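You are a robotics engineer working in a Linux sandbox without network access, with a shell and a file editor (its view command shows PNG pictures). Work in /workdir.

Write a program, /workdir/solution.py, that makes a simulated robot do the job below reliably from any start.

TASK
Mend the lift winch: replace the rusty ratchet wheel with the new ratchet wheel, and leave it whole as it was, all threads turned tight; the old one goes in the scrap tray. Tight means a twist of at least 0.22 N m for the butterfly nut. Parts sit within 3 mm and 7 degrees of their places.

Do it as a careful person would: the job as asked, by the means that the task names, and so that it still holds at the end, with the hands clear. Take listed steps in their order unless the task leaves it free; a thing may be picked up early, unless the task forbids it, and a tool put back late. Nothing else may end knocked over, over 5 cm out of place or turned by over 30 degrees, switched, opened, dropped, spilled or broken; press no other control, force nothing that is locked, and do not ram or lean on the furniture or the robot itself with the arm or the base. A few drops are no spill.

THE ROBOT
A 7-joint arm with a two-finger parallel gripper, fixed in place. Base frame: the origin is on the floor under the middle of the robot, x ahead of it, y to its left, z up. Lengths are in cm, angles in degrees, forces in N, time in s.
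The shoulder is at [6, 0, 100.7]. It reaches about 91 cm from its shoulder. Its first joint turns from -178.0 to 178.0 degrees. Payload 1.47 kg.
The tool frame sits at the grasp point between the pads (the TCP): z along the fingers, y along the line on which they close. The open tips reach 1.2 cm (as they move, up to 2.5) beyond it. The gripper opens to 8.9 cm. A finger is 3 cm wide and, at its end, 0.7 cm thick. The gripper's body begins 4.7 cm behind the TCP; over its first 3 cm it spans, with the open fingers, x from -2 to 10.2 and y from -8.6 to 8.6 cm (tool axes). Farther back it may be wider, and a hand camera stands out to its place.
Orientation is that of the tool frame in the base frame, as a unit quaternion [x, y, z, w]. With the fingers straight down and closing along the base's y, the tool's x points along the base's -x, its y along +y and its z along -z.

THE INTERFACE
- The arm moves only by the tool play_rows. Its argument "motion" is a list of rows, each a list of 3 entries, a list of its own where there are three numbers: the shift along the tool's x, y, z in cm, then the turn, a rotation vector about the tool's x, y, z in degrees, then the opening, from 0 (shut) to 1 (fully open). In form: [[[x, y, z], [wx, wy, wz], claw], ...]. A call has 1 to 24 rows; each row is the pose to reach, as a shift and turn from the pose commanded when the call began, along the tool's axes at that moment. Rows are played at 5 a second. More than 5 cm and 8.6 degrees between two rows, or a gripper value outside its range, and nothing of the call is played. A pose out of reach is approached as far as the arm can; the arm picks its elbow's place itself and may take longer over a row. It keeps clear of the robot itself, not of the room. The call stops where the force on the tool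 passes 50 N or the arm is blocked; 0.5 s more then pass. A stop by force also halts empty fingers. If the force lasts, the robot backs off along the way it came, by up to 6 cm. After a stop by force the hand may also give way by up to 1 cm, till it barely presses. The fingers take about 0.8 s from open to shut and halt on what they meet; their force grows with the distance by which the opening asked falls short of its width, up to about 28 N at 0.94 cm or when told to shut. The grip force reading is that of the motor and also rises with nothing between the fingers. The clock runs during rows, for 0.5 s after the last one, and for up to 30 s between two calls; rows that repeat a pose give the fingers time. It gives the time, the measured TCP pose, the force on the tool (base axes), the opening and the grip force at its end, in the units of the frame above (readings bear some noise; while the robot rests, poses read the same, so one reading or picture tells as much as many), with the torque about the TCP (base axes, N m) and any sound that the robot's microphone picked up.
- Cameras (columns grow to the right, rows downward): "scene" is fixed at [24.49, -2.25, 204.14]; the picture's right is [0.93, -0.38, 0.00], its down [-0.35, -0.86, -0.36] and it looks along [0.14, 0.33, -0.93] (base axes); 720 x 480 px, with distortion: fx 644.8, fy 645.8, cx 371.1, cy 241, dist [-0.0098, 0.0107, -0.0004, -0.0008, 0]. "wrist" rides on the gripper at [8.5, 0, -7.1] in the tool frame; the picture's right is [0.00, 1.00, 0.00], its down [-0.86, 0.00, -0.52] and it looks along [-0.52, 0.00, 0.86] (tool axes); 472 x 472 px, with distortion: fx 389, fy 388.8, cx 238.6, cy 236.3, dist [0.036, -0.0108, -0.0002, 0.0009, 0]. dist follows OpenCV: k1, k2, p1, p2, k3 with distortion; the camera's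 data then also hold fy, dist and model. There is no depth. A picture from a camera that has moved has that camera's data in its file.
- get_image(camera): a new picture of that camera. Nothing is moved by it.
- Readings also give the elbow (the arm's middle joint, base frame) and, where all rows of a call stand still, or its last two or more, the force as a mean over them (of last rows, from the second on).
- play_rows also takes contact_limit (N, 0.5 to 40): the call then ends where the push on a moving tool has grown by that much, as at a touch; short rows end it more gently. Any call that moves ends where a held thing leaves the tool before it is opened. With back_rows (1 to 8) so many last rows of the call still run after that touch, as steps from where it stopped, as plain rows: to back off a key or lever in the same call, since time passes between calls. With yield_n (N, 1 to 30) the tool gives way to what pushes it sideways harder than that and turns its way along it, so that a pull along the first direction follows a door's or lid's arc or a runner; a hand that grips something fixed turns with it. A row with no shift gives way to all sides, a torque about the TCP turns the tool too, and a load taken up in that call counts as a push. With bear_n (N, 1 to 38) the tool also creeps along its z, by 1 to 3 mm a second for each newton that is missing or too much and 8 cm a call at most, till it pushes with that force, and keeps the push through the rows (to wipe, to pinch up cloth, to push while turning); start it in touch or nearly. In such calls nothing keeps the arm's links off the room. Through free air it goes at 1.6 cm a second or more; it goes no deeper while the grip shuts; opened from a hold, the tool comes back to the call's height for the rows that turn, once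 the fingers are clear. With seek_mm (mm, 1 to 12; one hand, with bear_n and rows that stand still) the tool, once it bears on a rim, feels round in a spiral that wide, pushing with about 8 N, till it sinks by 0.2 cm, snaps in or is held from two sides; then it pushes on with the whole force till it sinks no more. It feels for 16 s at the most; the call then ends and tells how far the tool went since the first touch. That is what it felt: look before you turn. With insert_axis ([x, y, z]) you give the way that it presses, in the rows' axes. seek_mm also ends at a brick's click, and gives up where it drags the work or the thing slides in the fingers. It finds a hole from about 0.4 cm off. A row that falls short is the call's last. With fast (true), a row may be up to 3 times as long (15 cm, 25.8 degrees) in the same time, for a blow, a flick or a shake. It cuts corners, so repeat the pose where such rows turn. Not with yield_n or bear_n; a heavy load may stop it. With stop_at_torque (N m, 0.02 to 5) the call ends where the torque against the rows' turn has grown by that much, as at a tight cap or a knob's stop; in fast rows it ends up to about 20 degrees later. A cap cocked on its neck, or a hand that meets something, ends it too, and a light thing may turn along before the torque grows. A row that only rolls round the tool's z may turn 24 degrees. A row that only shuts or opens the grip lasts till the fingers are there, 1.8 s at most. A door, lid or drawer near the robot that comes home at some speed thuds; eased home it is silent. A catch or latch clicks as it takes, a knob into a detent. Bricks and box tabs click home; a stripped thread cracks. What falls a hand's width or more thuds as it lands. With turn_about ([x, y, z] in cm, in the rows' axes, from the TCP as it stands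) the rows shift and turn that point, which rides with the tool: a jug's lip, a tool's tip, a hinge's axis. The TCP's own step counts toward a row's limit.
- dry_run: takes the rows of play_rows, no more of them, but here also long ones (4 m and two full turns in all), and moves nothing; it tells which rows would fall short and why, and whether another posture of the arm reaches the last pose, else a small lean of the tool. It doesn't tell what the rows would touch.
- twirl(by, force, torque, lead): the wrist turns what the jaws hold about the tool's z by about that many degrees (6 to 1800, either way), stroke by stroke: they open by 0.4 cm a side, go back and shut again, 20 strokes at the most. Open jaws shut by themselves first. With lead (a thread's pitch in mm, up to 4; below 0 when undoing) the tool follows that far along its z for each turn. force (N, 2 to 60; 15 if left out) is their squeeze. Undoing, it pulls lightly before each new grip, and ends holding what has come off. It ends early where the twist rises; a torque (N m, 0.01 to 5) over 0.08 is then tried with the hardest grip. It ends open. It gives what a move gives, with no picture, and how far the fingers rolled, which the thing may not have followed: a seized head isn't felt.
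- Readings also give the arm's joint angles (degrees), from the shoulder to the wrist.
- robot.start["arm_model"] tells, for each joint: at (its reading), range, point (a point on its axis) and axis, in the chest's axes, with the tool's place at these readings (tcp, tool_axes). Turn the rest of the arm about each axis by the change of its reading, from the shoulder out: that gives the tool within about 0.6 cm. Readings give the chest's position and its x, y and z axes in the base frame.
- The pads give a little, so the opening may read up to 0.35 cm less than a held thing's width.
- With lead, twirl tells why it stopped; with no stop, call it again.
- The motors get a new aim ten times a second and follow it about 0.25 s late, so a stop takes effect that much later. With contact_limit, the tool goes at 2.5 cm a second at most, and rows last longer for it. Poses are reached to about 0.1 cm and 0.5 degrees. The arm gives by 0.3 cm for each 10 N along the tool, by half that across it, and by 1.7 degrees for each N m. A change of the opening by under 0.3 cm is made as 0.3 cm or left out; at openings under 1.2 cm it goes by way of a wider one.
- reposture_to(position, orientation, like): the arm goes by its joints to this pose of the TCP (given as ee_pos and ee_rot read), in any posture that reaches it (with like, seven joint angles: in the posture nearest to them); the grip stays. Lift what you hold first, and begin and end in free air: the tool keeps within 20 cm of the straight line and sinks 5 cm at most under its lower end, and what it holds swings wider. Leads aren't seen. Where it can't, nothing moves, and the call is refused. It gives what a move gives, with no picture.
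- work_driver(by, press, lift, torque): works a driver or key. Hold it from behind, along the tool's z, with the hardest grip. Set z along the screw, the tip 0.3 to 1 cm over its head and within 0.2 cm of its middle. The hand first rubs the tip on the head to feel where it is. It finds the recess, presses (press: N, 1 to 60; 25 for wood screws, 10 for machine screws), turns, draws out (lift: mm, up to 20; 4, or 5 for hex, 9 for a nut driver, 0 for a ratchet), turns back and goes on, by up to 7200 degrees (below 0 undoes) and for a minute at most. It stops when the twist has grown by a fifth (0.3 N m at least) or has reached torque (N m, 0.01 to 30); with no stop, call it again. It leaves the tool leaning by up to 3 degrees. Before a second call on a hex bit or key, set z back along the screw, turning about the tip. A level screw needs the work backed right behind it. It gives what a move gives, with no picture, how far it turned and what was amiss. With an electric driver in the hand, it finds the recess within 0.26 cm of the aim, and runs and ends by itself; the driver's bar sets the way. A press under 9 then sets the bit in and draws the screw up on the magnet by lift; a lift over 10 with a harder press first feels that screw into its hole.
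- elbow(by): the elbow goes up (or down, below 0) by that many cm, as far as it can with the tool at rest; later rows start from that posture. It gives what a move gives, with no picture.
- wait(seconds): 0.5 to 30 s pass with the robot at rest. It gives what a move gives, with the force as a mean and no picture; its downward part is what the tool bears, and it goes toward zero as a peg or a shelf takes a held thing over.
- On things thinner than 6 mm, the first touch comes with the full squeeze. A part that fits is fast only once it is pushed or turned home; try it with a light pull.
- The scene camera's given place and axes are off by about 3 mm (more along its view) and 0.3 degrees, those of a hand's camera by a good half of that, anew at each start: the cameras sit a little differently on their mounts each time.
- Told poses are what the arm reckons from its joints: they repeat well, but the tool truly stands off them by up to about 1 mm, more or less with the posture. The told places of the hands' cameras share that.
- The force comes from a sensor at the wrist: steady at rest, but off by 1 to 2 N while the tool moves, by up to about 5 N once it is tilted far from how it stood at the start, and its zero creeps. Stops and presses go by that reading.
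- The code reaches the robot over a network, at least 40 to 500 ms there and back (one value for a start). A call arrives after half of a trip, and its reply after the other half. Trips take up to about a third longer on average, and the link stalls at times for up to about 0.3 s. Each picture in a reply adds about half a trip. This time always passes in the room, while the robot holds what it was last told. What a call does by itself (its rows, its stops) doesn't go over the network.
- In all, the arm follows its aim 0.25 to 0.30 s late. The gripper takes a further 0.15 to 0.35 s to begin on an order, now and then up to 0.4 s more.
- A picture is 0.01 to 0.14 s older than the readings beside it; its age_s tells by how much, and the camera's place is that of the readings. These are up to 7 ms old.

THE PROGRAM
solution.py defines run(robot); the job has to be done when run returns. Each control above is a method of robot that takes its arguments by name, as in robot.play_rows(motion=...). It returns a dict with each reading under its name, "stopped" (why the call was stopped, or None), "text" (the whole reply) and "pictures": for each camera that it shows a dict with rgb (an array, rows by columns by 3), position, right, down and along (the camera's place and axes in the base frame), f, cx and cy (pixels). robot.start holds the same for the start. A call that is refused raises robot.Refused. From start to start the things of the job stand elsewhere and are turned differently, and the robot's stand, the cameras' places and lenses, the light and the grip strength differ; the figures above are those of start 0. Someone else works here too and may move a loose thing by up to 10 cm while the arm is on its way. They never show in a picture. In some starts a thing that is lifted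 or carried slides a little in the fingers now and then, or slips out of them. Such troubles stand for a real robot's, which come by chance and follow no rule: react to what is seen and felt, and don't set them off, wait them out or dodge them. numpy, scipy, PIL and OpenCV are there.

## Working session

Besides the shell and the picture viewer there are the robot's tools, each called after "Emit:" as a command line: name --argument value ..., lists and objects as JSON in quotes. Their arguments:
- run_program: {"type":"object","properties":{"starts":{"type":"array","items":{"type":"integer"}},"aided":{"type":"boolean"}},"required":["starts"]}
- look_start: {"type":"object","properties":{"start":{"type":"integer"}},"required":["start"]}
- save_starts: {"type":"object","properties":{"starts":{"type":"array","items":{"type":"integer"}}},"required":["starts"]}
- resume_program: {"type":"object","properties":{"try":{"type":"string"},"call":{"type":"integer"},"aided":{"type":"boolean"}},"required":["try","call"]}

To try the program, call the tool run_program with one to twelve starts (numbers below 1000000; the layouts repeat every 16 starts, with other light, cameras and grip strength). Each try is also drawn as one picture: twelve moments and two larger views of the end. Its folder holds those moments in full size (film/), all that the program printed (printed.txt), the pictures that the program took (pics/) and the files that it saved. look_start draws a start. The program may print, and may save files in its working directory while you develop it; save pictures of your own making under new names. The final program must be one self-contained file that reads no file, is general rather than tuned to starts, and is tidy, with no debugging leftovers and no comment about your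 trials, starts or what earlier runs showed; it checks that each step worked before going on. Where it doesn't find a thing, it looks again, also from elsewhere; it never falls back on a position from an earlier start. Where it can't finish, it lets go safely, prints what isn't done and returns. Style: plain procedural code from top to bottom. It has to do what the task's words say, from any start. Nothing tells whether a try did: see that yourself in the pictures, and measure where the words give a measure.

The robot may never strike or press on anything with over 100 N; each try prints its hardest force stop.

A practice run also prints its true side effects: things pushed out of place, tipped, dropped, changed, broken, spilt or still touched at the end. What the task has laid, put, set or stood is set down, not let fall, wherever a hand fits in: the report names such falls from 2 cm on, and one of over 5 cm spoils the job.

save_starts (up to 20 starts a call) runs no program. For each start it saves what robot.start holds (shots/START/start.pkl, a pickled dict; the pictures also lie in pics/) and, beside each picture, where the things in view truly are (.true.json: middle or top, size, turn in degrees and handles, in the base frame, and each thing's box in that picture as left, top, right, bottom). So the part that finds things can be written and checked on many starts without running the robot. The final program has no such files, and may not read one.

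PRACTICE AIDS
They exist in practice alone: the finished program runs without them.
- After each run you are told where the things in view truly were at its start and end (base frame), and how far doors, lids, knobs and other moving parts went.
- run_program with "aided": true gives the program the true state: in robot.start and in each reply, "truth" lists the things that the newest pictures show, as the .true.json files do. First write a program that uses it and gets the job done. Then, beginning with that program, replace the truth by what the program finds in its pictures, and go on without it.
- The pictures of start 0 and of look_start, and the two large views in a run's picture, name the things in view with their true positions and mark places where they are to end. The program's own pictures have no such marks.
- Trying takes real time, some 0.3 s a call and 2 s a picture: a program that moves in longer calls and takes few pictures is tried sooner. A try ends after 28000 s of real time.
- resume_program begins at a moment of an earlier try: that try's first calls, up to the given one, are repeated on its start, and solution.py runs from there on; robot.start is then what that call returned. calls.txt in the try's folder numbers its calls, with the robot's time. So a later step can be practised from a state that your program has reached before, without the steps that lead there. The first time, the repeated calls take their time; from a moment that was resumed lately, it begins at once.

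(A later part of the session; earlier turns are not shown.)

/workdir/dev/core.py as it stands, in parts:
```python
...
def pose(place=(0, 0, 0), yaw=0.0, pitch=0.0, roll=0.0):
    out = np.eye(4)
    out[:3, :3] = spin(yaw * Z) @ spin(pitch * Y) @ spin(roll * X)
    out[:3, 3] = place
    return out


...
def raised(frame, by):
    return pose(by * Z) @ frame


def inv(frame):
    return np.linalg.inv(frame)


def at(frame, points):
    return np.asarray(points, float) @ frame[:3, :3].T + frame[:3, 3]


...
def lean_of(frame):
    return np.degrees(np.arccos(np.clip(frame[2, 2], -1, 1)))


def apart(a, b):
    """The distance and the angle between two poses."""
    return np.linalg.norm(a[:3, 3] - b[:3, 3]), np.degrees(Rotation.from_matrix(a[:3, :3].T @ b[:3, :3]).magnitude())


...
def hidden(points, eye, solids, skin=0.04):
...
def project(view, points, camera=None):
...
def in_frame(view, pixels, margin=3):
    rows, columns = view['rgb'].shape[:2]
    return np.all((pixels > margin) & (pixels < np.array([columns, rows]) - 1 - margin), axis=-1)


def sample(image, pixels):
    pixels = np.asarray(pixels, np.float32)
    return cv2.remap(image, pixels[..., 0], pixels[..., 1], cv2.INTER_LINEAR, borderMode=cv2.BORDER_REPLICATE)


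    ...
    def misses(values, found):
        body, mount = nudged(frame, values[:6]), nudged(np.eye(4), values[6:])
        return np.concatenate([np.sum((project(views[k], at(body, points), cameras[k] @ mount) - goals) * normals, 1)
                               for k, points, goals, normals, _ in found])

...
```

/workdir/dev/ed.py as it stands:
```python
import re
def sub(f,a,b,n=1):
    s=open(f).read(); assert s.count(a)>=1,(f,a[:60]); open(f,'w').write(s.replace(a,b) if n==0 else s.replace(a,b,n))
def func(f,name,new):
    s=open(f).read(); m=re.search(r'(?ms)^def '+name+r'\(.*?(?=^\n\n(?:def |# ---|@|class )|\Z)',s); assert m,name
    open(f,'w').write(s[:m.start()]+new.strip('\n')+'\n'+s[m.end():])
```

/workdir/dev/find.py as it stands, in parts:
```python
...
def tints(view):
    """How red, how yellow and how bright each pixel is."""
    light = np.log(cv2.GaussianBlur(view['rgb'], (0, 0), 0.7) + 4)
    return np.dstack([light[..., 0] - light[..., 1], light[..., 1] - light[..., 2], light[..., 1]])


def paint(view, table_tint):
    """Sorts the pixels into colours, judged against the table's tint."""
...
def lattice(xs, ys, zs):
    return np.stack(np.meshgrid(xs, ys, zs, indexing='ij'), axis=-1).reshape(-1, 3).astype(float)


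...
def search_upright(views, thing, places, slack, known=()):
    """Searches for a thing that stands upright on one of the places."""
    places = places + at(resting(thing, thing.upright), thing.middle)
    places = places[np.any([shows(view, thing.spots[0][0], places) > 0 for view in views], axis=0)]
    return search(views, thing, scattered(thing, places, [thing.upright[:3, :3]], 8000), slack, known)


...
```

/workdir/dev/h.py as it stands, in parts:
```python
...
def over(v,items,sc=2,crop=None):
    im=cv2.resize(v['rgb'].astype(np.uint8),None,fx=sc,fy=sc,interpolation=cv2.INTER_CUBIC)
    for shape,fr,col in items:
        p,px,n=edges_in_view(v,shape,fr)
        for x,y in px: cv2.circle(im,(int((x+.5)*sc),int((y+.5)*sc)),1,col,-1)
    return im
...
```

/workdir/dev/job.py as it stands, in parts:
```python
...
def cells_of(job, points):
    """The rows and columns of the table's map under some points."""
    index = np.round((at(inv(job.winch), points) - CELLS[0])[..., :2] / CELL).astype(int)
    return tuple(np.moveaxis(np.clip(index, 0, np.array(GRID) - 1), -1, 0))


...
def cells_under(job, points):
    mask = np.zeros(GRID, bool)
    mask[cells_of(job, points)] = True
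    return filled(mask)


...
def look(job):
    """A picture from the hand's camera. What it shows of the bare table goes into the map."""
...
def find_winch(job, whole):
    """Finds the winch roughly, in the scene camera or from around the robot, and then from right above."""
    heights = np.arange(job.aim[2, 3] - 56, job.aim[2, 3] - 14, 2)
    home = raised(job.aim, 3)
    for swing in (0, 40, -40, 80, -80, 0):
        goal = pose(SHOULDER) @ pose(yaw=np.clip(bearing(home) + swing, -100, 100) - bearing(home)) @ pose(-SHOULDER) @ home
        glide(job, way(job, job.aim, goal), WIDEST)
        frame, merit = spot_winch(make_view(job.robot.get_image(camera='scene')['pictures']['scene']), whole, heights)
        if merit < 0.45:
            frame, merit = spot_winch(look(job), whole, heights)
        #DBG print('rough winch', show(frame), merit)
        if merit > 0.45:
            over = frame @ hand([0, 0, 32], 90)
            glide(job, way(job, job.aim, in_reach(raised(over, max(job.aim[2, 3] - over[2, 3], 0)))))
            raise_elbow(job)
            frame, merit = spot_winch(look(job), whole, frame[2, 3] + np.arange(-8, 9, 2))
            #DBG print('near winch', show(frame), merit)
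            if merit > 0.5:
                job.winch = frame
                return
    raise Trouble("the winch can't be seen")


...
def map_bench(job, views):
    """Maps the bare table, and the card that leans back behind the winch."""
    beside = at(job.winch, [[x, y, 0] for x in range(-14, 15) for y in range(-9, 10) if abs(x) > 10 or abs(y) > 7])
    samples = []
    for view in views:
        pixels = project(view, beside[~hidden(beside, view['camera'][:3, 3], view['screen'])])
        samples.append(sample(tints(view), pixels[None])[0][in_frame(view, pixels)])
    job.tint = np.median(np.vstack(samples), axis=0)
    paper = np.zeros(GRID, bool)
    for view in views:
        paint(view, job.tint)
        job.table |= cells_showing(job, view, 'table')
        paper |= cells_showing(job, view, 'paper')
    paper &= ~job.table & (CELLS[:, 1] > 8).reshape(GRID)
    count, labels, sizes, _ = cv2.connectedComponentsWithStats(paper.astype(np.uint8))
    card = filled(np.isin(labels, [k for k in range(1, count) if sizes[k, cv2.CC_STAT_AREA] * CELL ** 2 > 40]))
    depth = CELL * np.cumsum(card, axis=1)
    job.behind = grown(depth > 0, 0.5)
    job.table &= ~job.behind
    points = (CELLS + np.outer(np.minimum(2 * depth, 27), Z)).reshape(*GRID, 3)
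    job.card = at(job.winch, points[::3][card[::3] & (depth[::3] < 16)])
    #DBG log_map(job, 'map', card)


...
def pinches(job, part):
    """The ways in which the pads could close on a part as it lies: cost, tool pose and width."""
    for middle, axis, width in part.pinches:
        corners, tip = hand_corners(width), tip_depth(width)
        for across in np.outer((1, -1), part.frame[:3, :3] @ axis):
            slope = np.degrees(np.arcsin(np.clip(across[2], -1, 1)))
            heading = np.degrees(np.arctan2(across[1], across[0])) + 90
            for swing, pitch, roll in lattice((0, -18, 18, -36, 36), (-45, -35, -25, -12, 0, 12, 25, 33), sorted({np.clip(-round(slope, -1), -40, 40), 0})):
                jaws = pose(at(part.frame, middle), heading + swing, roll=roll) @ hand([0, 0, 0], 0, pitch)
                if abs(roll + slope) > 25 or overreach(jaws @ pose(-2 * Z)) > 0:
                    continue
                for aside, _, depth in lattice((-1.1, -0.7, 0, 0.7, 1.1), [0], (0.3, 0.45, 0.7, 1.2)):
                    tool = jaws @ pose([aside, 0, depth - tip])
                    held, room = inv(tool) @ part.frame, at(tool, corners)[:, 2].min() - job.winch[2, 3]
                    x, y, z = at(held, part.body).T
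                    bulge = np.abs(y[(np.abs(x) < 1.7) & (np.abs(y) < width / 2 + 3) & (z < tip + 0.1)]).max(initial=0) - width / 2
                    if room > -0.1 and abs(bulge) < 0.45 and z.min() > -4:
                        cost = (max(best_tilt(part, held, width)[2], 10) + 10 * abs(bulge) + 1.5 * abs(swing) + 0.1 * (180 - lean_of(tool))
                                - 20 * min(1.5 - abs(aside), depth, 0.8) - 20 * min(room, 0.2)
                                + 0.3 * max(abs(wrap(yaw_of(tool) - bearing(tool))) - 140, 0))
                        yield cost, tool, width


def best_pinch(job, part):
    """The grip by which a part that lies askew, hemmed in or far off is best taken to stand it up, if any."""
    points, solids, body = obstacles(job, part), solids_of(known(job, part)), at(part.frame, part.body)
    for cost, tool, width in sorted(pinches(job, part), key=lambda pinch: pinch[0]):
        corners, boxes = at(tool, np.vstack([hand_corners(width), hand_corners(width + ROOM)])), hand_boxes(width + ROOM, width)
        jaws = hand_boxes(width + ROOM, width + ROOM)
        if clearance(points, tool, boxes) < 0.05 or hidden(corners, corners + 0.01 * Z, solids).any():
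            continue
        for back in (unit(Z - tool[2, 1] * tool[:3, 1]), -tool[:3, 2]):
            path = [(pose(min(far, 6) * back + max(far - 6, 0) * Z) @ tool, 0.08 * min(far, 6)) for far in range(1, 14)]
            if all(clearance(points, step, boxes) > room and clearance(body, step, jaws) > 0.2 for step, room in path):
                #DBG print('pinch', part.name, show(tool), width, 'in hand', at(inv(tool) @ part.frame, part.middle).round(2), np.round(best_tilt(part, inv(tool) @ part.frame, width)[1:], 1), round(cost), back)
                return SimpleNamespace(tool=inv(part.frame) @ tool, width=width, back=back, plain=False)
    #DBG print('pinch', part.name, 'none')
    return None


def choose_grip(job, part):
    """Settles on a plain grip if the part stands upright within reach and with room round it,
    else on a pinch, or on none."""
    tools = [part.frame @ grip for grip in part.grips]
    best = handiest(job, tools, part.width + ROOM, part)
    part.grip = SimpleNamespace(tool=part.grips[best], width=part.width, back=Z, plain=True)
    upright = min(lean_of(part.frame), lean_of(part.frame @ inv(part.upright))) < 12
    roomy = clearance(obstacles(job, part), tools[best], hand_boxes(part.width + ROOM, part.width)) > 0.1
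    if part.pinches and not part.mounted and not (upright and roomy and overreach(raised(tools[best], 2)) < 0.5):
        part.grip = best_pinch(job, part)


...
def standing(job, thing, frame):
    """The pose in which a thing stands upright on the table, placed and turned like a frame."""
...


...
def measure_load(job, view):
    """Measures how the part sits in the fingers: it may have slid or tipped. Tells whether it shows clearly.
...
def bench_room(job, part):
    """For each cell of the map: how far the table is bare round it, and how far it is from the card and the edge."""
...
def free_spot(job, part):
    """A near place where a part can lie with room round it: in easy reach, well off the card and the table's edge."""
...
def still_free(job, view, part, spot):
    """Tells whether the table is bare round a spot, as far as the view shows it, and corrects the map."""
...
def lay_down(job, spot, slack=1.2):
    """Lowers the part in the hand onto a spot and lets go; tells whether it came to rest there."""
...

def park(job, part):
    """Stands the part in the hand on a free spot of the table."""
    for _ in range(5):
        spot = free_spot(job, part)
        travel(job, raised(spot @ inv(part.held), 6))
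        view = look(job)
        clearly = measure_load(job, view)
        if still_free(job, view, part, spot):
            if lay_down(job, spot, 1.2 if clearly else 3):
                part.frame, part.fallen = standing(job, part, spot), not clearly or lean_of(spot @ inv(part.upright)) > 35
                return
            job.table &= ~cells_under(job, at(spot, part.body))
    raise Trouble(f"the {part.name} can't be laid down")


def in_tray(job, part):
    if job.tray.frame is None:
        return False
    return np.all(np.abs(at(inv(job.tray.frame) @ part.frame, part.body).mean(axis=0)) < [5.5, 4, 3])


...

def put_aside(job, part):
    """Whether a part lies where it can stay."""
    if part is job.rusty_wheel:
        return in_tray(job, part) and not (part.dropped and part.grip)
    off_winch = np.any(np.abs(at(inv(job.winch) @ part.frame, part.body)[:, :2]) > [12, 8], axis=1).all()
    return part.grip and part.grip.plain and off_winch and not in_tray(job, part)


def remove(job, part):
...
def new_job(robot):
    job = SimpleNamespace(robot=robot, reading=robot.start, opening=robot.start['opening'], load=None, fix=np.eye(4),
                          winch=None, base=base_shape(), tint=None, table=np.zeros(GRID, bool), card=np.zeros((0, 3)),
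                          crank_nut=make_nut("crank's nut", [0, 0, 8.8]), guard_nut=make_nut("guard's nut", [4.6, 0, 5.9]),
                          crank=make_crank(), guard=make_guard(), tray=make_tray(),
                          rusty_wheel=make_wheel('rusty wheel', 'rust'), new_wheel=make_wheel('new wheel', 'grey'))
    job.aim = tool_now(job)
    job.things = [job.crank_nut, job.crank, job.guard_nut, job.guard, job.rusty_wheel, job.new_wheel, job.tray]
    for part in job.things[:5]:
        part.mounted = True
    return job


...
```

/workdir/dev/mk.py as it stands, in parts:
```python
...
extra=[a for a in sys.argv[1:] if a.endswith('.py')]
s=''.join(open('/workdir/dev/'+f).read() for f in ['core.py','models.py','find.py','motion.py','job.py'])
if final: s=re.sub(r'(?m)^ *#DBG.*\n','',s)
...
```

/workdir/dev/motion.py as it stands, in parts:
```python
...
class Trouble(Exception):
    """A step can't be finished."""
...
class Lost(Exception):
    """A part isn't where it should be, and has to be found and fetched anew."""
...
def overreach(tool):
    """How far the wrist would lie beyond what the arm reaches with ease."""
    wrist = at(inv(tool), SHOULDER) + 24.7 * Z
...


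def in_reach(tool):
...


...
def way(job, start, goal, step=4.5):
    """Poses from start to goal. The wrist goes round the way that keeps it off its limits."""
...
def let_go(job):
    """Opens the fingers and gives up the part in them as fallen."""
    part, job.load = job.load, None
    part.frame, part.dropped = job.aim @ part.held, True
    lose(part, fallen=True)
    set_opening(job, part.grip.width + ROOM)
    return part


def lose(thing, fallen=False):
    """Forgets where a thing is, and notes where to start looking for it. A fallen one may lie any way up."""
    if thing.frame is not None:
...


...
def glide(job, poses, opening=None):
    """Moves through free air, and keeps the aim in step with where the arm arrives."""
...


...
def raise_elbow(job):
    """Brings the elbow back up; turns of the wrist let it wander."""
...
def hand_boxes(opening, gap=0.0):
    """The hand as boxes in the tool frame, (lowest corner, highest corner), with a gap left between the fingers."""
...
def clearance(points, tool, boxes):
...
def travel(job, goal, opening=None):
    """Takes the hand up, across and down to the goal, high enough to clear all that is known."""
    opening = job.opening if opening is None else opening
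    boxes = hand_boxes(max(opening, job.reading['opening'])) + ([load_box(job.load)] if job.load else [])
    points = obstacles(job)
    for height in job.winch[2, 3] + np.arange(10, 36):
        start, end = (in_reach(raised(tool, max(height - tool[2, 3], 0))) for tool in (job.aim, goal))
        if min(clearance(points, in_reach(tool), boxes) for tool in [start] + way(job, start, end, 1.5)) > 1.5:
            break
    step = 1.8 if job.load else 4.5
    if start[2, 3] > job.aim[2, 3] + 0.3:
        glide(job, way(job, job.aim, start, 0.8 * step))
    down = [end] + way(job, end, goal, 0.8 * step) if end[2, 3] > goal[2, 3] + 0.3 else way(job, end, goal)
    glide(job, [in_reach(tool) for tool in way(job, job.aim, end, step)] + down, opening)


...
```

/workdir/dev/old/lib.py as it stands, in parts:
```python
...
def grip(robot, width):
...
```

```bash
cd /workdir/runs/019_start79 && grep -n "pinch\|lay \|held \|DROP\|!!\|=====\|Begin" log.txt | cut -c1-260 | tail -45; tail -30 plays.txt | cut -c1-260
```

```text
33:===== remove crank 155.8
36:held crank was [-3.87  0.    3.67] ypr [180.  -0. 180.] now [-3.64  0.14  3.72] ypr [179.7   0.6 180. ] 0.54 [([66.9, 20.9, 82.4], -90.0, 15)]
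38:DROP crank [-13.7   2.    3.3] plain 173.2
39:Beginning the step anew: the crank slipped out of the fingers.
50:DROP crank [-13.3   1.9   4.9] plain 205.0
51:Beginning the step anew: the crank slipped out of the fingers.
61:===== remove guard's nut 228.0
75:DROP guard's nut [ 6.7 -0.3 10.3] plain 342.4
76:Beginning the step anew: the guard's nut slipped out of the fingers.
85:pinch guard's nut [64.31 -9.73 76.8 ] ypr [-56.4  12.  180. ] 3.68 in hand [-0.11  0.03  2.1 ] [ 0.1 53.2] 75 [0. 0. 1.]
90:held guard's nut was [-1.12  0.35  1.69] ypr [72.2  3.  70.1] now [-1.09  0.44  1.69] ypr [72.   3.  70.1] 0.59 [([56.7, -27.9, 81.2], -1.0, 46), ([74.1, 16.5, 75.0], -88.0, 0)]
92:lay guard's nut True -0.006591973868381729 [([56.7, -28.0, 75.3], -1.0, 46), ([74.1, 16.5, 75.0], -88.0, 0)]
93:===== remove ratchet guard 402.7
95:DROP ratchet guard [-20.    0.1   9.2] plain 419.6
96:Beginning the step anew: the ratchet guard slipped out of the fingers.
104:pinch ratchet guard [59.1  22.29 77.36] ypr [-117.3   25.   180. ] 0.3 in hand [-2.06  2.75  4.34] [ 0.  89.9] 74 [ 0. -0.  1.]
108:DROP ratchet guard [-22.  -10.8   9.5] pinch 465.9
109:Beginning the step anew: the ratchet guard slipped out of the fingers.
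117:pinch ratchet guard [61.35 25.15 77.32] ypr [ -5.1  25.  180. ] 0.3 in hand [1.2  2.75 2.8 ] [ 0.  90.1] 75 [0. 0. 1.]
122:held ratchet guard was [-0.99  2.75  1.84] ypr [ 0.  24.8 -0. ] now [-1.    2.69  1.84] ypr [ 0.1 24.8 -0. ] 0.22 [([65.2, 32.3, 81.0], -66.0, 91)]
124:lay ratchet guard True 3.568006415412839 [([65.2, 32.3, 78.6], -70.0, 91)]
126:held ratchet guard was [-0.99  2.75  1.84] ypr [ 0.  24.8 -0. ] now [-1.04  2.79  1.51] ypr [-1.4  1.7  0. ] 0.35 [([62.8, 37.4, 81.0], -69.0, 91)]
128:lay ratchet guard True 3.547988578018405 [([62.8, 37.4, 78.6], -68.0, 90)]
130:held ratchet guard was [-0.99  2.75  1.84] ypr [ 0.  24.8 -0. ] now [-0.98  2.72  1.84] ypr [-0.3 24.8 -0. ] 0.27 [([63.5, 28.2, 81.0], -76.0, 90)]
132:lay ratchet guard True 3.5380927839475476 [([63.6, 28.1, 78.6], -88.0, 90)]
134:held ratchet guard was [-0.99  2.75  1.84] ypr [ 0.  24.8 -0. ] now [-1.05  2.71  1.84] ypr [ 0.2 24.8 -0. ] 0.19 [([62.0, 31.1, 81.1], -69.0, 91)]
136:lay ratchet guard True 3.558106349116443 [([62.0, 31.1, 78.6], -68.0, 91)]
138:held ratchet guard was [-0.99  2.75  1.84] ypr [ 0.  24.8 -0. ] now [-1.02  2.68  1.84] ypr [ 0.5 24.8 -0. ] 0.24 [([61.3, 24.4, 81.0], -73.0, 91)]
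140:lay ratchet guard True 3.558068364088186 [([61.3, 24.4, 78.6], -70.0, 91)]
154:   !! 556.5 out of reach, approached as far as the arm can: row 21 (row 21: the arm is stretched; short by 0.7 cm and 6.0 degrees)
156:held ratchet guard was [-0.99  2.75  1.84] ypr [ 0.  24.8 -0. ] now [-0.99  2.86  1.82] ypr [ 0.2 24.7 -0. ] 0.33 [([51.8, 44.7, 81.1], 144.0, 90)]
158:   !! 558.1 out of reach, approached as far as the arm can: row 1 (row 1: the arm is stretched; short by 1.0 cm and 7.0 degrees)
159:   !! 559.3 out of reach, approached as far as the arm can: row 2 (row 2: the arm is stretched; short by 0.4 cm and 0.0 degrees)
160:   !! 560.2 out of reach, approached as far as the arm can: row 1 (row 1: the arm is stretched; short by 3.4 cm and 5.0 degrees)
161:lay ratchet guard False 5.6280669635059155 [([51.4, 44.7, 80.7], -171.0, 90)]
162:   !! 561.2 out of reach, approached as far as the arm can: row 1 (row 1: the arm is stretched; short by 0.8 cm and 7.0 degrees)
163:   !! 566.8 the forearm leant on something, up to 8 N
165:held ratchet guard was [-0.99  2.75  1.84] ypr [ 0.  24.8 -0. ] now [-0.96  2.7   1.84] ypr [ 0.1 24.8 -0. ] 0.15 [([61.6, 43.6, 81.0], -26.0, 91)]
167:lay ratchet guard True 3.5581441879753157 [([61.6, 43.6, 78.6], -48.0, 90)]
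169:held ratchet guard was [-0.99  2.75  1.84] ypr [ 0.  24.8 -0. ] now [-1.02  2.7   1.84] ypr [ 0.5 24.8 -0. ] 0.2 [([63.8, 36.5, 81.0], -33.0, 91)]
171:lay ratchet guard True 3.5881664002317564 [([63.7, 36.5, 78.6], -50.0, 90)]
173:held ratchet guard was [-0.99  2.75  1.84] ypr [ 0.  24.8 -0. ] now [-0.93  2.74  2.38] ypr [-0.3 56.1 -0. ] 0.31 [([64.2, 29.0, 81.1], -5.0, 90)]
175:lay ratchet guard True 3.5380676765098684 [([64.2, 29.0, 78.6], -55.0, 90)]
177:held ratchet guard was [-0.99  2.75  1.84] ypr [ 0.  24.8 -0. ] now [-0.95  2.69  1.84] ypr [ 0.2 24.8 -0. ] 0.15 [([61.0, 37.6, 81.0], -15.0, 90)]
179:lay ratchet guard True 3.568066473390701 [([61.0, 37.6, 78.6], -60.0, 90)]
24 {'contact_limit': 3.5} t=540.2 p=[58.46,31.95,82.28] yaw=-62.5 F=[0.3,0.8,-0.1] T=[-0.12,0.05,-0.08] op=0.29 j=[69,64,-31,67,-32,82,122] err=[0. 0. 0.] load=ratchet guard ["stopped in row 7: the force on the tool changed by as much as was asked; the command
1 {} t=541.3 p=[58.49,31.97,84.78] yaw=-62.6 F=[0.2,0.9,-1.7] T=[-0.04,0.08,-0.07] op=0.29 j=[69,62,-32,68,-32,83,121] err=[0.03 0.06 0.06] load=ratchet guard []
5 {} t=543.8 p=[57.71,24.94,84.67] yaw=-59.5 F=[0.1,1.0,-2.0] T=[-0.07,0.08,-0.08] op=0.29 j=[73,49,-35,93,-40,69,126] err=[-0.03 -0.03 -0.05] load=ratchet guard []
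1 {} t=545.4 p=[57.76,25.03,83.54] yaw=-59.5 F=[0.5,0.9,-1.8] T=[-0.05,0.1,-0.11] op=0.29 j=[73,50,-35,93,-39,68,127] err=[0.02 0.06 0.02] load=ratchet guard []
24 {'contact_limit': 3.5} t=547.4 p=[57.78,24.97,82.28] yaw=-59.5 F=[0.6,0.8,-0.3] T=[-0.15,0.07,-0.13] op=0.29 j=[72,52,-34,92,-39,68,128] err=[0. 0. 0.] load=ratchet guard ["stopped in row 6: the force on the tool changed by as much as was asked; the command
1 {} t=548.5 p=[57.65,24.93,84.67] yaw=-59.3 F=[0.5,1.0,-2.0] T=[-0.09,0.1,-0.14] op=0.29 j=[73,49,-35,93,-40,69,126] err=[-0.09 -0.04 -0.05] load=ratchet guard []
23 {} t=556.5 p=[54.98,42.93,84.73] yaw=102.0 F=[-0.1,0.6,-2.1] T=[-0.04,-0.05,-0.01] op=0.29 j=[26,83,-27,32,-85,-81,69] err=[0. 0. 0.] load=ratchet guard ['out of reach, approached as far as the arm can: row 21 (row 21: the arm is stretched; short by 0.7 cm 
2 {} t=558.1 p=[54.85,42.99,84.78] yaw=101.7 F=[0.0,0.5,-2.2] T=[-0.02,-0.04,0.0] op=0.29 j=[25,85,-26,28,-86,-81,72] err=[0. 0. 0.] load=ratchet guard ['out of reach, approached as far as the arm can: row 1 (row 1: the arm is stretched; short by 1.0 cm and 7.
24 {'contact_limit': 3.5} t=559.3 p=[54.6,43.01,84.46] yaw=102.8 F=[0.0,0.5,-2.2] T=[-0.02,-0.03,0.01] op=0.29 j=[25,87,-25,25,-86,-81,72] err=[0. 0. 0.] load=ratchet guard ['out of reach, approached as far as the arm can: row 2 (row 2: the arm is stretched; s
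7 {'contact_limit': 3.5} t=560.2 p=[54.52,42.97,84.35] yaw=102.8 F=[0.0,0.6,-2.4] T=[0.0,-0.03,0.0] op=0.29 j=[24,87,-25,24,-86,-81,73] err=[0. 0. 0.] load=ratchet guard ['out of reach, approached as far as the arm can: row 1 (row 1: the arm is stretched; shor
2 {} t=561.2 p=[54.52,42.97,84.35] yaw=102.8 F=[-0.1,0.8,-2.2] T=[-0.04,-0.04,-0.01] op=0.29 j=[24,87,-25,24,-86,-81,73] err=[0. 0. 0.] load=ratchet guard ['out of reach, approached as far as the arm can: row 1 (row 1: the arm is stretched; short by 0.8 cm and
20 {} t=566.8 p=[57.93,43.54,84.75] yaw=-48.2 F=[0.2,1.3,-1.9] T=[-0.1,0.08,-0.14] op=0.29 j=[82,97,-95,44,33,86,90] err=[-0.04 -0.01  0.03] load=ratchet guard ['the forearm leant on something, up to 8 N']
1 {} t=568.5 p=[57.9,43.59,83.48] yaw=-47.9 F=[0.3,0.9,-2.1] T=[-0.11,0.07,-0.1] op=0.29 j=[81,98,-94,43,33,86,91] err=[-0.07  0.04 -0.04] load=ratchet guard []
24 {'contact_limit': 3.5} t=570.6 p=[57.93,43.57,82.28] yaw=-48.4 F=[0.3,1.0,-0.4] T=[-0.12,0.01,-0.13] op=0.29 j=[81,99,-93,42,33,86,93] err=[0. 0. 0.] load=ratchet guard ["stopped in row 7: the force on the tool changed by as much as was asked; the commanded
1 {} t=571.8 p=[57.94,43.49,84.67] yaw=-48.1 F=[0.1,1.4,-2.2] T=[-0.13,0.06,-0.13] op=0.29 j=[82,97,-94,44,32,86,90] err=[-0.03 -0.06 -0.05] load=ratchet guard []
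6 {} t=574.3 p=[60.13,36.55,84.75] yaw=-49.6 F=[0.2,1.0,-2.3] T=[-0.13,0.05,-0.12] op=0.29 j=[91,99,-93,69,36,73,83] err=[0.03 0.   0.03] load=ratchet guard []
1 {} t=576.0 p=[60.02,36.58,83.56] yaw=-49.6 F=[0.2,1.0,-2.1] T=[-0.11,0.06,-0.11] op=0.29 j=[91,100,-92,68,36,73,84] err=[-0.08  0.03  0.04] load=ratchet guard []
24 {'contact_limit': 3.5} t=578.1 p=[60.04,36.54,82.31] yaw=-49.8 F=[0.7,1.2,-0.3] T=[-0.11,-0.02,-0.13] op=0.29 j=[90,101,-91,68,36,73,85] err=[0. 0. 0.] load=ratchet guard ["stopped in row 7: the force on the tool changed by as much as was asked; the command
1 {} t=579.0 p=[60.05,36.56,84.63] yaw=-49.5 F=[0.4,1.0,-2.4] T=[-0.13,0.06,-0.14] op=0.29 j=[91,99,-92,69,35,73,83] err=[-0.05  0.01 -0.09] load=ratchet guard []
5 {} t=581.2 p=[60.58,29.5,84.76] yaw=-55.0 F=[0.3,0.7,-1.9] T=[-0.06,0.08,-0.1] op=0.29 j=[93,100,-91,80,36,71,81] err=[ 0.05 -0.01  0.04] load=ratchet guard []
1 {} t=582.8 p=[60.54,29.52,83.49] yaw=-55.0 F=[0.3,0.8,-1.8] T=[-0.06,0.08,-0.1] op=0.29 j=[93,101,-90,79,36,70,82] err=[ 0.01  0.01 -0.03] load=ratchet guard []
24 {'contact_limit': 3.5} t=584.9 p=[60.6,29.48,82.26] yaw=-55.9 F=[0.1,0.9,-0.5] T=[-0.1,0.02,-0.11] op=0.29 j=[92,101,-90,79,37,70,83] err=[0. 0. 0.] load=ratchet guard ["stopped in row 7: the force on the tool changed by as much as was asked; the commanded 
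1 {} t=586.0 p=[60.5,29.51,84.71] yaw=-55.7 F=[0.0,1.0,-2.0] T=[-0.1,0.06,-0.08] op=0.29 j=[93,99,-91,80,36,70,82] err=[-0.03  0.   -0.01] load=ratchet guard []
7 {} t=588.6 p=[57.42,38.37,84.73] yaw=-60.6 F=[0.4,0.8,-2.2] T=[-0.08,0.08,-0.11] op=0.29 j=[77,95,-90,39,29,97,96] err=[ 0.02 -0.05  0.01] load=ratchet guard []
1 {} t=590.5 p=[57.4,38.43,83.5] yaw=-60.8 F=[0.3,0.8,-1.8] T=[-0.04,0.1,-0.09] op=0.29 j=[76,96,-90,38,29,97,98] err=[-0.    0.01 -0.02] load=ratchet guard []
24 {'contact_limit': 3.5} t=592.6 p=[57.45,38.43,82.29] yaw=-61.5 F=[-0.1,0.8,-0.1] T=[-0.06,0.01,-0.07] op=0.29 j=[75,96,-89,36,29,97,99] err=[0. 0. 0.] load=ratchet guard ["stopped in row 7: the force on the tool changed by as much as was asked; the commande
1 {} t=593.7 p=[57.39,38.48,84.72] yaw=-60.8 F=[0.2,1.2,-2.3] T=[-0.12,0.08,-0.1] op=0.29 j=[76,94,-90,39,28,97,97] err=[-0.01  0.06 -0.  ] load=ratchet guard []
24 {'contact_limit': 4} t=595.9 p=[57.38,38.44,82.3] yaw=-61.7 F=[0.3,0.8,-0.3] T=[-0.09,0.02,-0.08] op=0.29 j=[75,96,-88,36,28,97,100] err=[0. 0. 0.] load=None ["stopped in row 7: the force on the tool changed by as much as was asked; the commanded pose now l
1 {} t=597.2 p=[57.38,38.44,82.3] yaw=-60.7 F=[0.2,0.8,-0.1] T=[-0.08,0.01,-0.08] op=1.87 j=[75,96,-88,36,28,97,99] err=[-0.02  0.    0.  ] load=None ['mean force: [0.27, 0.87, -0.2]']
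5 {} t=599.0 p=[56.44,37.7,102.05] yaw=-60.4 F=[0.0,1.0,-0.7] T=[-0.14,-0.02,-0.08] op=1.87 j=[78,80,-91,39,18,103,86] err=[0.09 0.05 0.01] load=None []
```

```bash
cd /workdir/dev && cp -r core.py models.py find.py motion.py job.py old/ 2>/dev/null; cat > e4.py <<'EOF'
from ed import *
func('find.py','spot_winch','''
def tint_beside(views, winch):
    """The table's tint, taken from all round the winch's pose."""
    beside = at(winch, [[x, y, 0] for x in range(-14, 15) for y in range(-9, 10) if abs(x) > 10 or abs(y) > 7])
    samples = []
    for view in views:
        pixels = project(view, beside)
        seen = in_frame(view, pixels) & ~hidden(beside, view['camera'][:3, 3], view['screen'])
        samples.append(sample(tints(view), pixels[None])[0][seen])
    return np.median(np.vstack(samples), axis=0)


def spot_winch(view, winch, heights, guess=None):
    """The winch's pose in a view, on a table at one of the heights, with its merit."""
    paint(view, np.median(tints(view), axis=(0, 1)) if guess is None else tint_beside([view], guess))
    return search_upright([view], winch, lattice(range(-90, 90), range(-90, 90), heights), [2, 2, 3, 0, 0, 8])
''')
sub('job.py','''            glide(job, way(job, job.aim, in_reach(raised(over, max(job.aim[2, 3] - over[2, 3], 0)))))
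            raise_elbow(job)
            frame, merit = spot_winch(look(job), whole, frame[2, 3] + np.arange(-8, 9, 2))
''','''            for goal in (raised(over, max(job.aim[2, 3] - over[2, 3], 0)), over):
                glide(job, way(job, job.aim, in_reach(goal)))
            raise_elbow(job)
            frame, merit = spot_winch(look(job), whole, frame[2, 3] + np.arange(-8, 9, 2), frame)
''')
sub('job.py','''    beside = at(job.winch, [[x, y, 0] for x in range(-14, 15) for y in range(-9, 10) if abs(x) > 10 or abs(y) > 7])
    samples = []
    for view in views:
        pixels = project(view, beside[~hidden(beside, view['camera'][:3, 3], view['screen'])])
        samples.append(sample(tints(view), pixels[None])[0][in_frame(view, pixels)])
    job.tint = np.median(np.vstack(samples), axis=0)
''','''    job.tint = tint_beside(views, job.winch)
''')
func('job.py','put_aside','''
def put_aside(job, part):
    """Whether a part lies where it can stay."""
    if part is job.rusty_wheel:
        return in_tray(job, part) and not (part.dropped and part.grip)
    room = bench_room(job, part)[0][cells_of(job, at(part.frame, part.body))].min()
    return room > 2 and not part.fallen and part.grip and part.grip.plain
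''')
func('job.py','park','''
def park(job, part):
    """Stands the part in the hand on a free spot of the table."""
    doubtful = False
    for _ in range(6):
        spot = free_spot(job, part)
        travel(job, raised(spot @ inv(part.held), 6))
        view = look(job)
        doubtful |= not measure_load(job, view)
        if still_free(job, view, part, spot):
            if lay_down(job, spot, 4.2 if doubtful else 1.2):
                part.frame = standing(job, part, spot)
                part.fallen = doubtful or lean_of(spot @ inv(part.upright)) > 35
                return
            job.table &= ~cells_under(job, at(spot, part.body))
            doubtful = True
    raise Trouble(f"the {part.name} can't be laid down")
''')
sub('motion.py','''    opening = job.opening if opening is None else opening
    boxes = hand_boxes(max(''','''    if abs(job.reading['joint angles'][2]) > 30:
        raise_elbow(job)
    opening = job.opening if opening is None else opening
    boxes = hand_boxes(max(''')
sub('job.py','''        if clearance(points, tool, boxes) < 0.05 or hidden(corners, corners + 0.01 * Z, solids).any():
            continue
''','''        if has_missed(job, tool) or clearance(points, tool, boxes) < 0.05 or hidden(corners, corners + 0.01 * Z, solids).any():
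            continue
''')
sub('job.py','''def best_pinch(job, part):''','''def has_missed(job, tool):
    """Whether the fingers have already missed a part in much the same pose."""
    return any(shift < 1.3 and angle < 20 for shift, angle in (apart(tool, miss) for miss in job.misses))


def best_pinch(job, part):''')
sub('job.py','''        lose(part, fallen=True)
        raise Lost(f'the fingers missed''','''        job.misses.append(goal)
        lose(part, fallen=True)
        raise Lost(f'the fingers missed''')
sub('job.py','''card=np.zeros((0, 3)),
''','''card=np.zeros((0, 3)), misses=[],
''')
sub('job.py','''- 20 * min(1.5 - abs(aside), depth, 0.8) - 20 * min(room, 0.2)
''','''- 20 * min(1.5 - abs(aside), depth, 0.8) - 20 * min(room, 0.2) + 30 * (width < 0.35)
''')
sub('job.py','''    if part.pinches and not part.mounted and not (upright and roomy and overreach(raised(tools[best], 2)) < 0.5):
''','''    easy = upright and roomy and overreach(raised(tools[best], 2)) < 0.5 and not has_missed(job, tools[best])
    if part.pinches and not part.mounted and not easy:
''')
EOF
python3 e4.py && python3 mk.py && python3 -c "import sol" && cat t22.py | head -40; grep -n "no grip" /workdir/runs/01[6-9]*/log.txt | cut -c1-150 | head -40
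```

```text
from h import *
import time,sol
def stop(job,goal,*a): raise KeyError
sol.travel=stop
for run,n,name,fr in (('018_start58',20,'guard',pose([69.01,-3.31,75.92],-90.8,0,179.8)),('018_start76',9,'crank_nut',pose([46.19,56.21,78.02],150.3)),('018_start65',11,'crank',pose([49.1,50,76.98],62.4,20.3,-146)),('017_start48',13,'guard',pose([44.67,55.1,75.89],-52.2,0.4,180))):
    job,v=job_at(run,n)
    g=getattr(job,name); g.frame=fr; g.grip=None; job.load=None
    t=time.time()
    choose_grip(job,g); print(time.time()-t)
    try: push_free(job,g)
    except (KeyError,Trouble) as e: print(repr(e),time.time()-t)
    if name=='crank_nut':
        job.crank.frame=None; choose_grip(job,g); print(g.grip and g.grip.plain)
/workdir/runs/016_start34/log.txt:78:no grip rusty wheel True t=343.8 p=[46.79,34.55,77.75] yaw=48.9 F=[0.2,-0.3,0.3] T=[0.03,0.07,0.0] op=3.87 j=[43,
/workdir/runs/016_start39/log.txt:68:no grip guard's nut False t=309.7 p=[59.09,52.67,77.3] yaw=-18.2 F=[-0.3,-0.3,1.6] T=[-0.04,0.01,-0.02] op=1.12 j
/workdir/runs/016_start39/log.txt:80:no grip guard's nut False t=342.2 p=[58.9,52.21,77.15] yaw=-17.8 F=[-0.2,0.1,0.2] T=[0.0,-0.01,-0.01] op=0.0 j=[6
/workdir/runs/017_start63/log.txt:174:no grip guard's nut False t=617.4 p=[69.41,-11.15,77.76] yaw=-92.1 F=[-0.1,-0.2,0.4] T=[0.03,-0.02,0.0] op=0.0 j
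/workdir/runs/018_start57/log.txt:241:no grip crank False t=894.1 p=[26.08,59.51,77.02] yaw=-177.9 F=[0.3,-0.4,0.2] T=[0.05,0.03,-0.01] op=0.0 j=[70,4
/workdir/runs/018_start65/log.txt:49:no grip crank True t=197.0 p=[40.53,42.91,79.94] yaw=152.2 F=[-0.8,0.8,0.3] T=[-0.01,-0.09,0.03] op=3.84 j=[42,32
/workdir/runs/018_start65/log.txt:61:no grip crank True t=229.0 p=[40.41,42.98,79.86] yaw=152.4 F=[-0.8,1.7,0.0] T=[-0.06,-0.04,0.01] op=3.8 j=[40,33,
/workdir/runs/018_start65/log.txt:73:no grip crank True t=260.5 p=[40.46,42.99,79.78] yaw=151.0 F=[-0.1,0.5,0.3] T=[-0.05,-0.02,-0.02] op=3.88 j=[40,3
/workdir/runs/019_start80/log.txt:90:no grip ratchet guard True t=404.1 p=[47.91,48.23,79.38] yaw=-49.0 F=[-0.1,0.1,0.7] T=[-0.03,-0.03,0.07] op=1.92 
/workdir/runs/019_start80/log.txt:102:no grip ratchet guard True t=445.5 p=[48.2,48.56,79.07] yaw=-58.0 F=[-0.4,0.0,1.4] T=[-0.03,-0.09,0.06] op=1.88 
/workdir/runs/019_start80/log.txt:114:no grip ratchet guard True t=488.1 p=[48.27,48.53,79.04] yaw=-58.5 F=[-0.3,-0.2,1.2] T=[-0.01,-0.06,0.07] op=1.9
/workdir/runs/019_start80/log.txt:126:no grip ratchet guard True t=531.0 p=[48.26,48.6,79.07] yaw=-58.6 F=[-0.4,-0.4,1.5] T=[0.01,-0.05,0.06] op=1.92 
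/workdir/runs/019_start80/log.txt:138:no grip ratchet guard True t=574.5 p=[48.29,48.6,79.05] yaw=-58.1 F=[-0.1,0.0,0.8] T=[0.0,-0.03,0.07] op=1.92 j=
/workdir/runs/019_start80/log.txt:150:no grip ratchet guard True t=617.9 p=[48.21,48.55,79.02] yaw=-58.2 F=[-0.3,-0.1,1.0] T=[0.02,-0.07,0.05] op=1.88
/workdir/runs/019_start80/log.txt:162:no grip ratchet guard True t=662.1 p=[48.25,48.64,79.0] yaw=-59.0 F=[-0.1,0.0,1.5] T=[0.05,-0.06,0.02] op=1.88 j
/workdir/runs/019_start80/log.txt:174:no grip ratchet guard True t=705.6 p=[48.18,48.64,79.04] yaw=-58.7 F=[-0.4,-0.1,1.0] T=[0.01,-0.05,0.05] op=1.88
/workdir/runs/019_start80/log.txt:186:no grip ratchet guard True t=748.1 p=[48.19,48.6,79.0] yaw=-58.2 F=[-0.2,-0.5,1.3] T=[0.04,-0.04,0.04] op=1.92 j
/workdir/runs/019_start80/log.txt:198:no grip ratchet guard True t=792.5 p=[48.22,48.69,79.03] yaw=-58.5 F=[-0.3,-0.2,1.0] T=[0.01,-0.06,0.03] op=1.92
/workdir/runs/019_start80/log.txt:210:no grip ratchet guard True t=836.0 p=[48.22,48.62,79.0] yaw=-58.3 F=[-0.3,-0.3,1.3] T=[0.02,-0.06,0.04] op=1.92 
/workdir/runs/019_start80/log.txt:222:no grip ratchet guard True t=879.1 p=[48.2,48.59,79.03] yaw=-58.5 F=[-0.3,0.2,1.1] T=[0.0,-0.07,0.05] op=1.92 j=
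/workdir/runs/019_start80/log.txt:234:no grip ratchet guard True t=922.7 p=[48.13,48.85,79.15] yaw=-57.2 F=[-0.4,-0.1,1.4] T=[0.0,-0.06,0.03] op=1.88 
/workdir/runs/019_start80/log.txt:246:no grip ratchet guard True t=965.6 p=[48.23,48.66,79.04] yaw=-58.7 F=[0.0,0.3,1.1] T=[-0.04,-0.05,0.1] op=1.88 j
/workdir/runs/019_start80/log.txt:258:no grip ratchet guard True t=1008.0 p=[48.23,48.6,79.01] yaw=-58.6 F=[-0.1,-0.1,1.0] T=[0.0,-0.04,0.07] op=1.96 
/workdir/runs/019_start80/log.txt:270:no grip ratchet guard True t=1049.5 p=[48.22,48.59,79.03] yaw=-58.6 F=[-0.5,0.0,0.8] T=[0.0,-0.08,0.04] op=1.88 
/workdir/runs/019_start80/log.txt:282:no grip ratchet guard True t=1092.2 p=[48.13,48.66,79.08] yaw=-58.8 F=[-0.8,-0.2,0.9] T=[0.02,-0.09,0.02] op=1.9
/workdir/runs/019_start80/log.txt:294:no grip ratchet guard True t=1135.7 p=[48.22,48.64,79.01] yaw=-59.2 F=[-0.6,0.0,0.9] T=[0.0,-0.11,0.03] op=1.92 
/workdir/runs/019_start81/log.txt:131:no grip guard's nut False t=540.9 p=[51.78,49.73,77.42] yaw=175.1 F=[-0.5,-2.4,6.9] T=[-0.01,0.06,0.0] op=1.33 j
```

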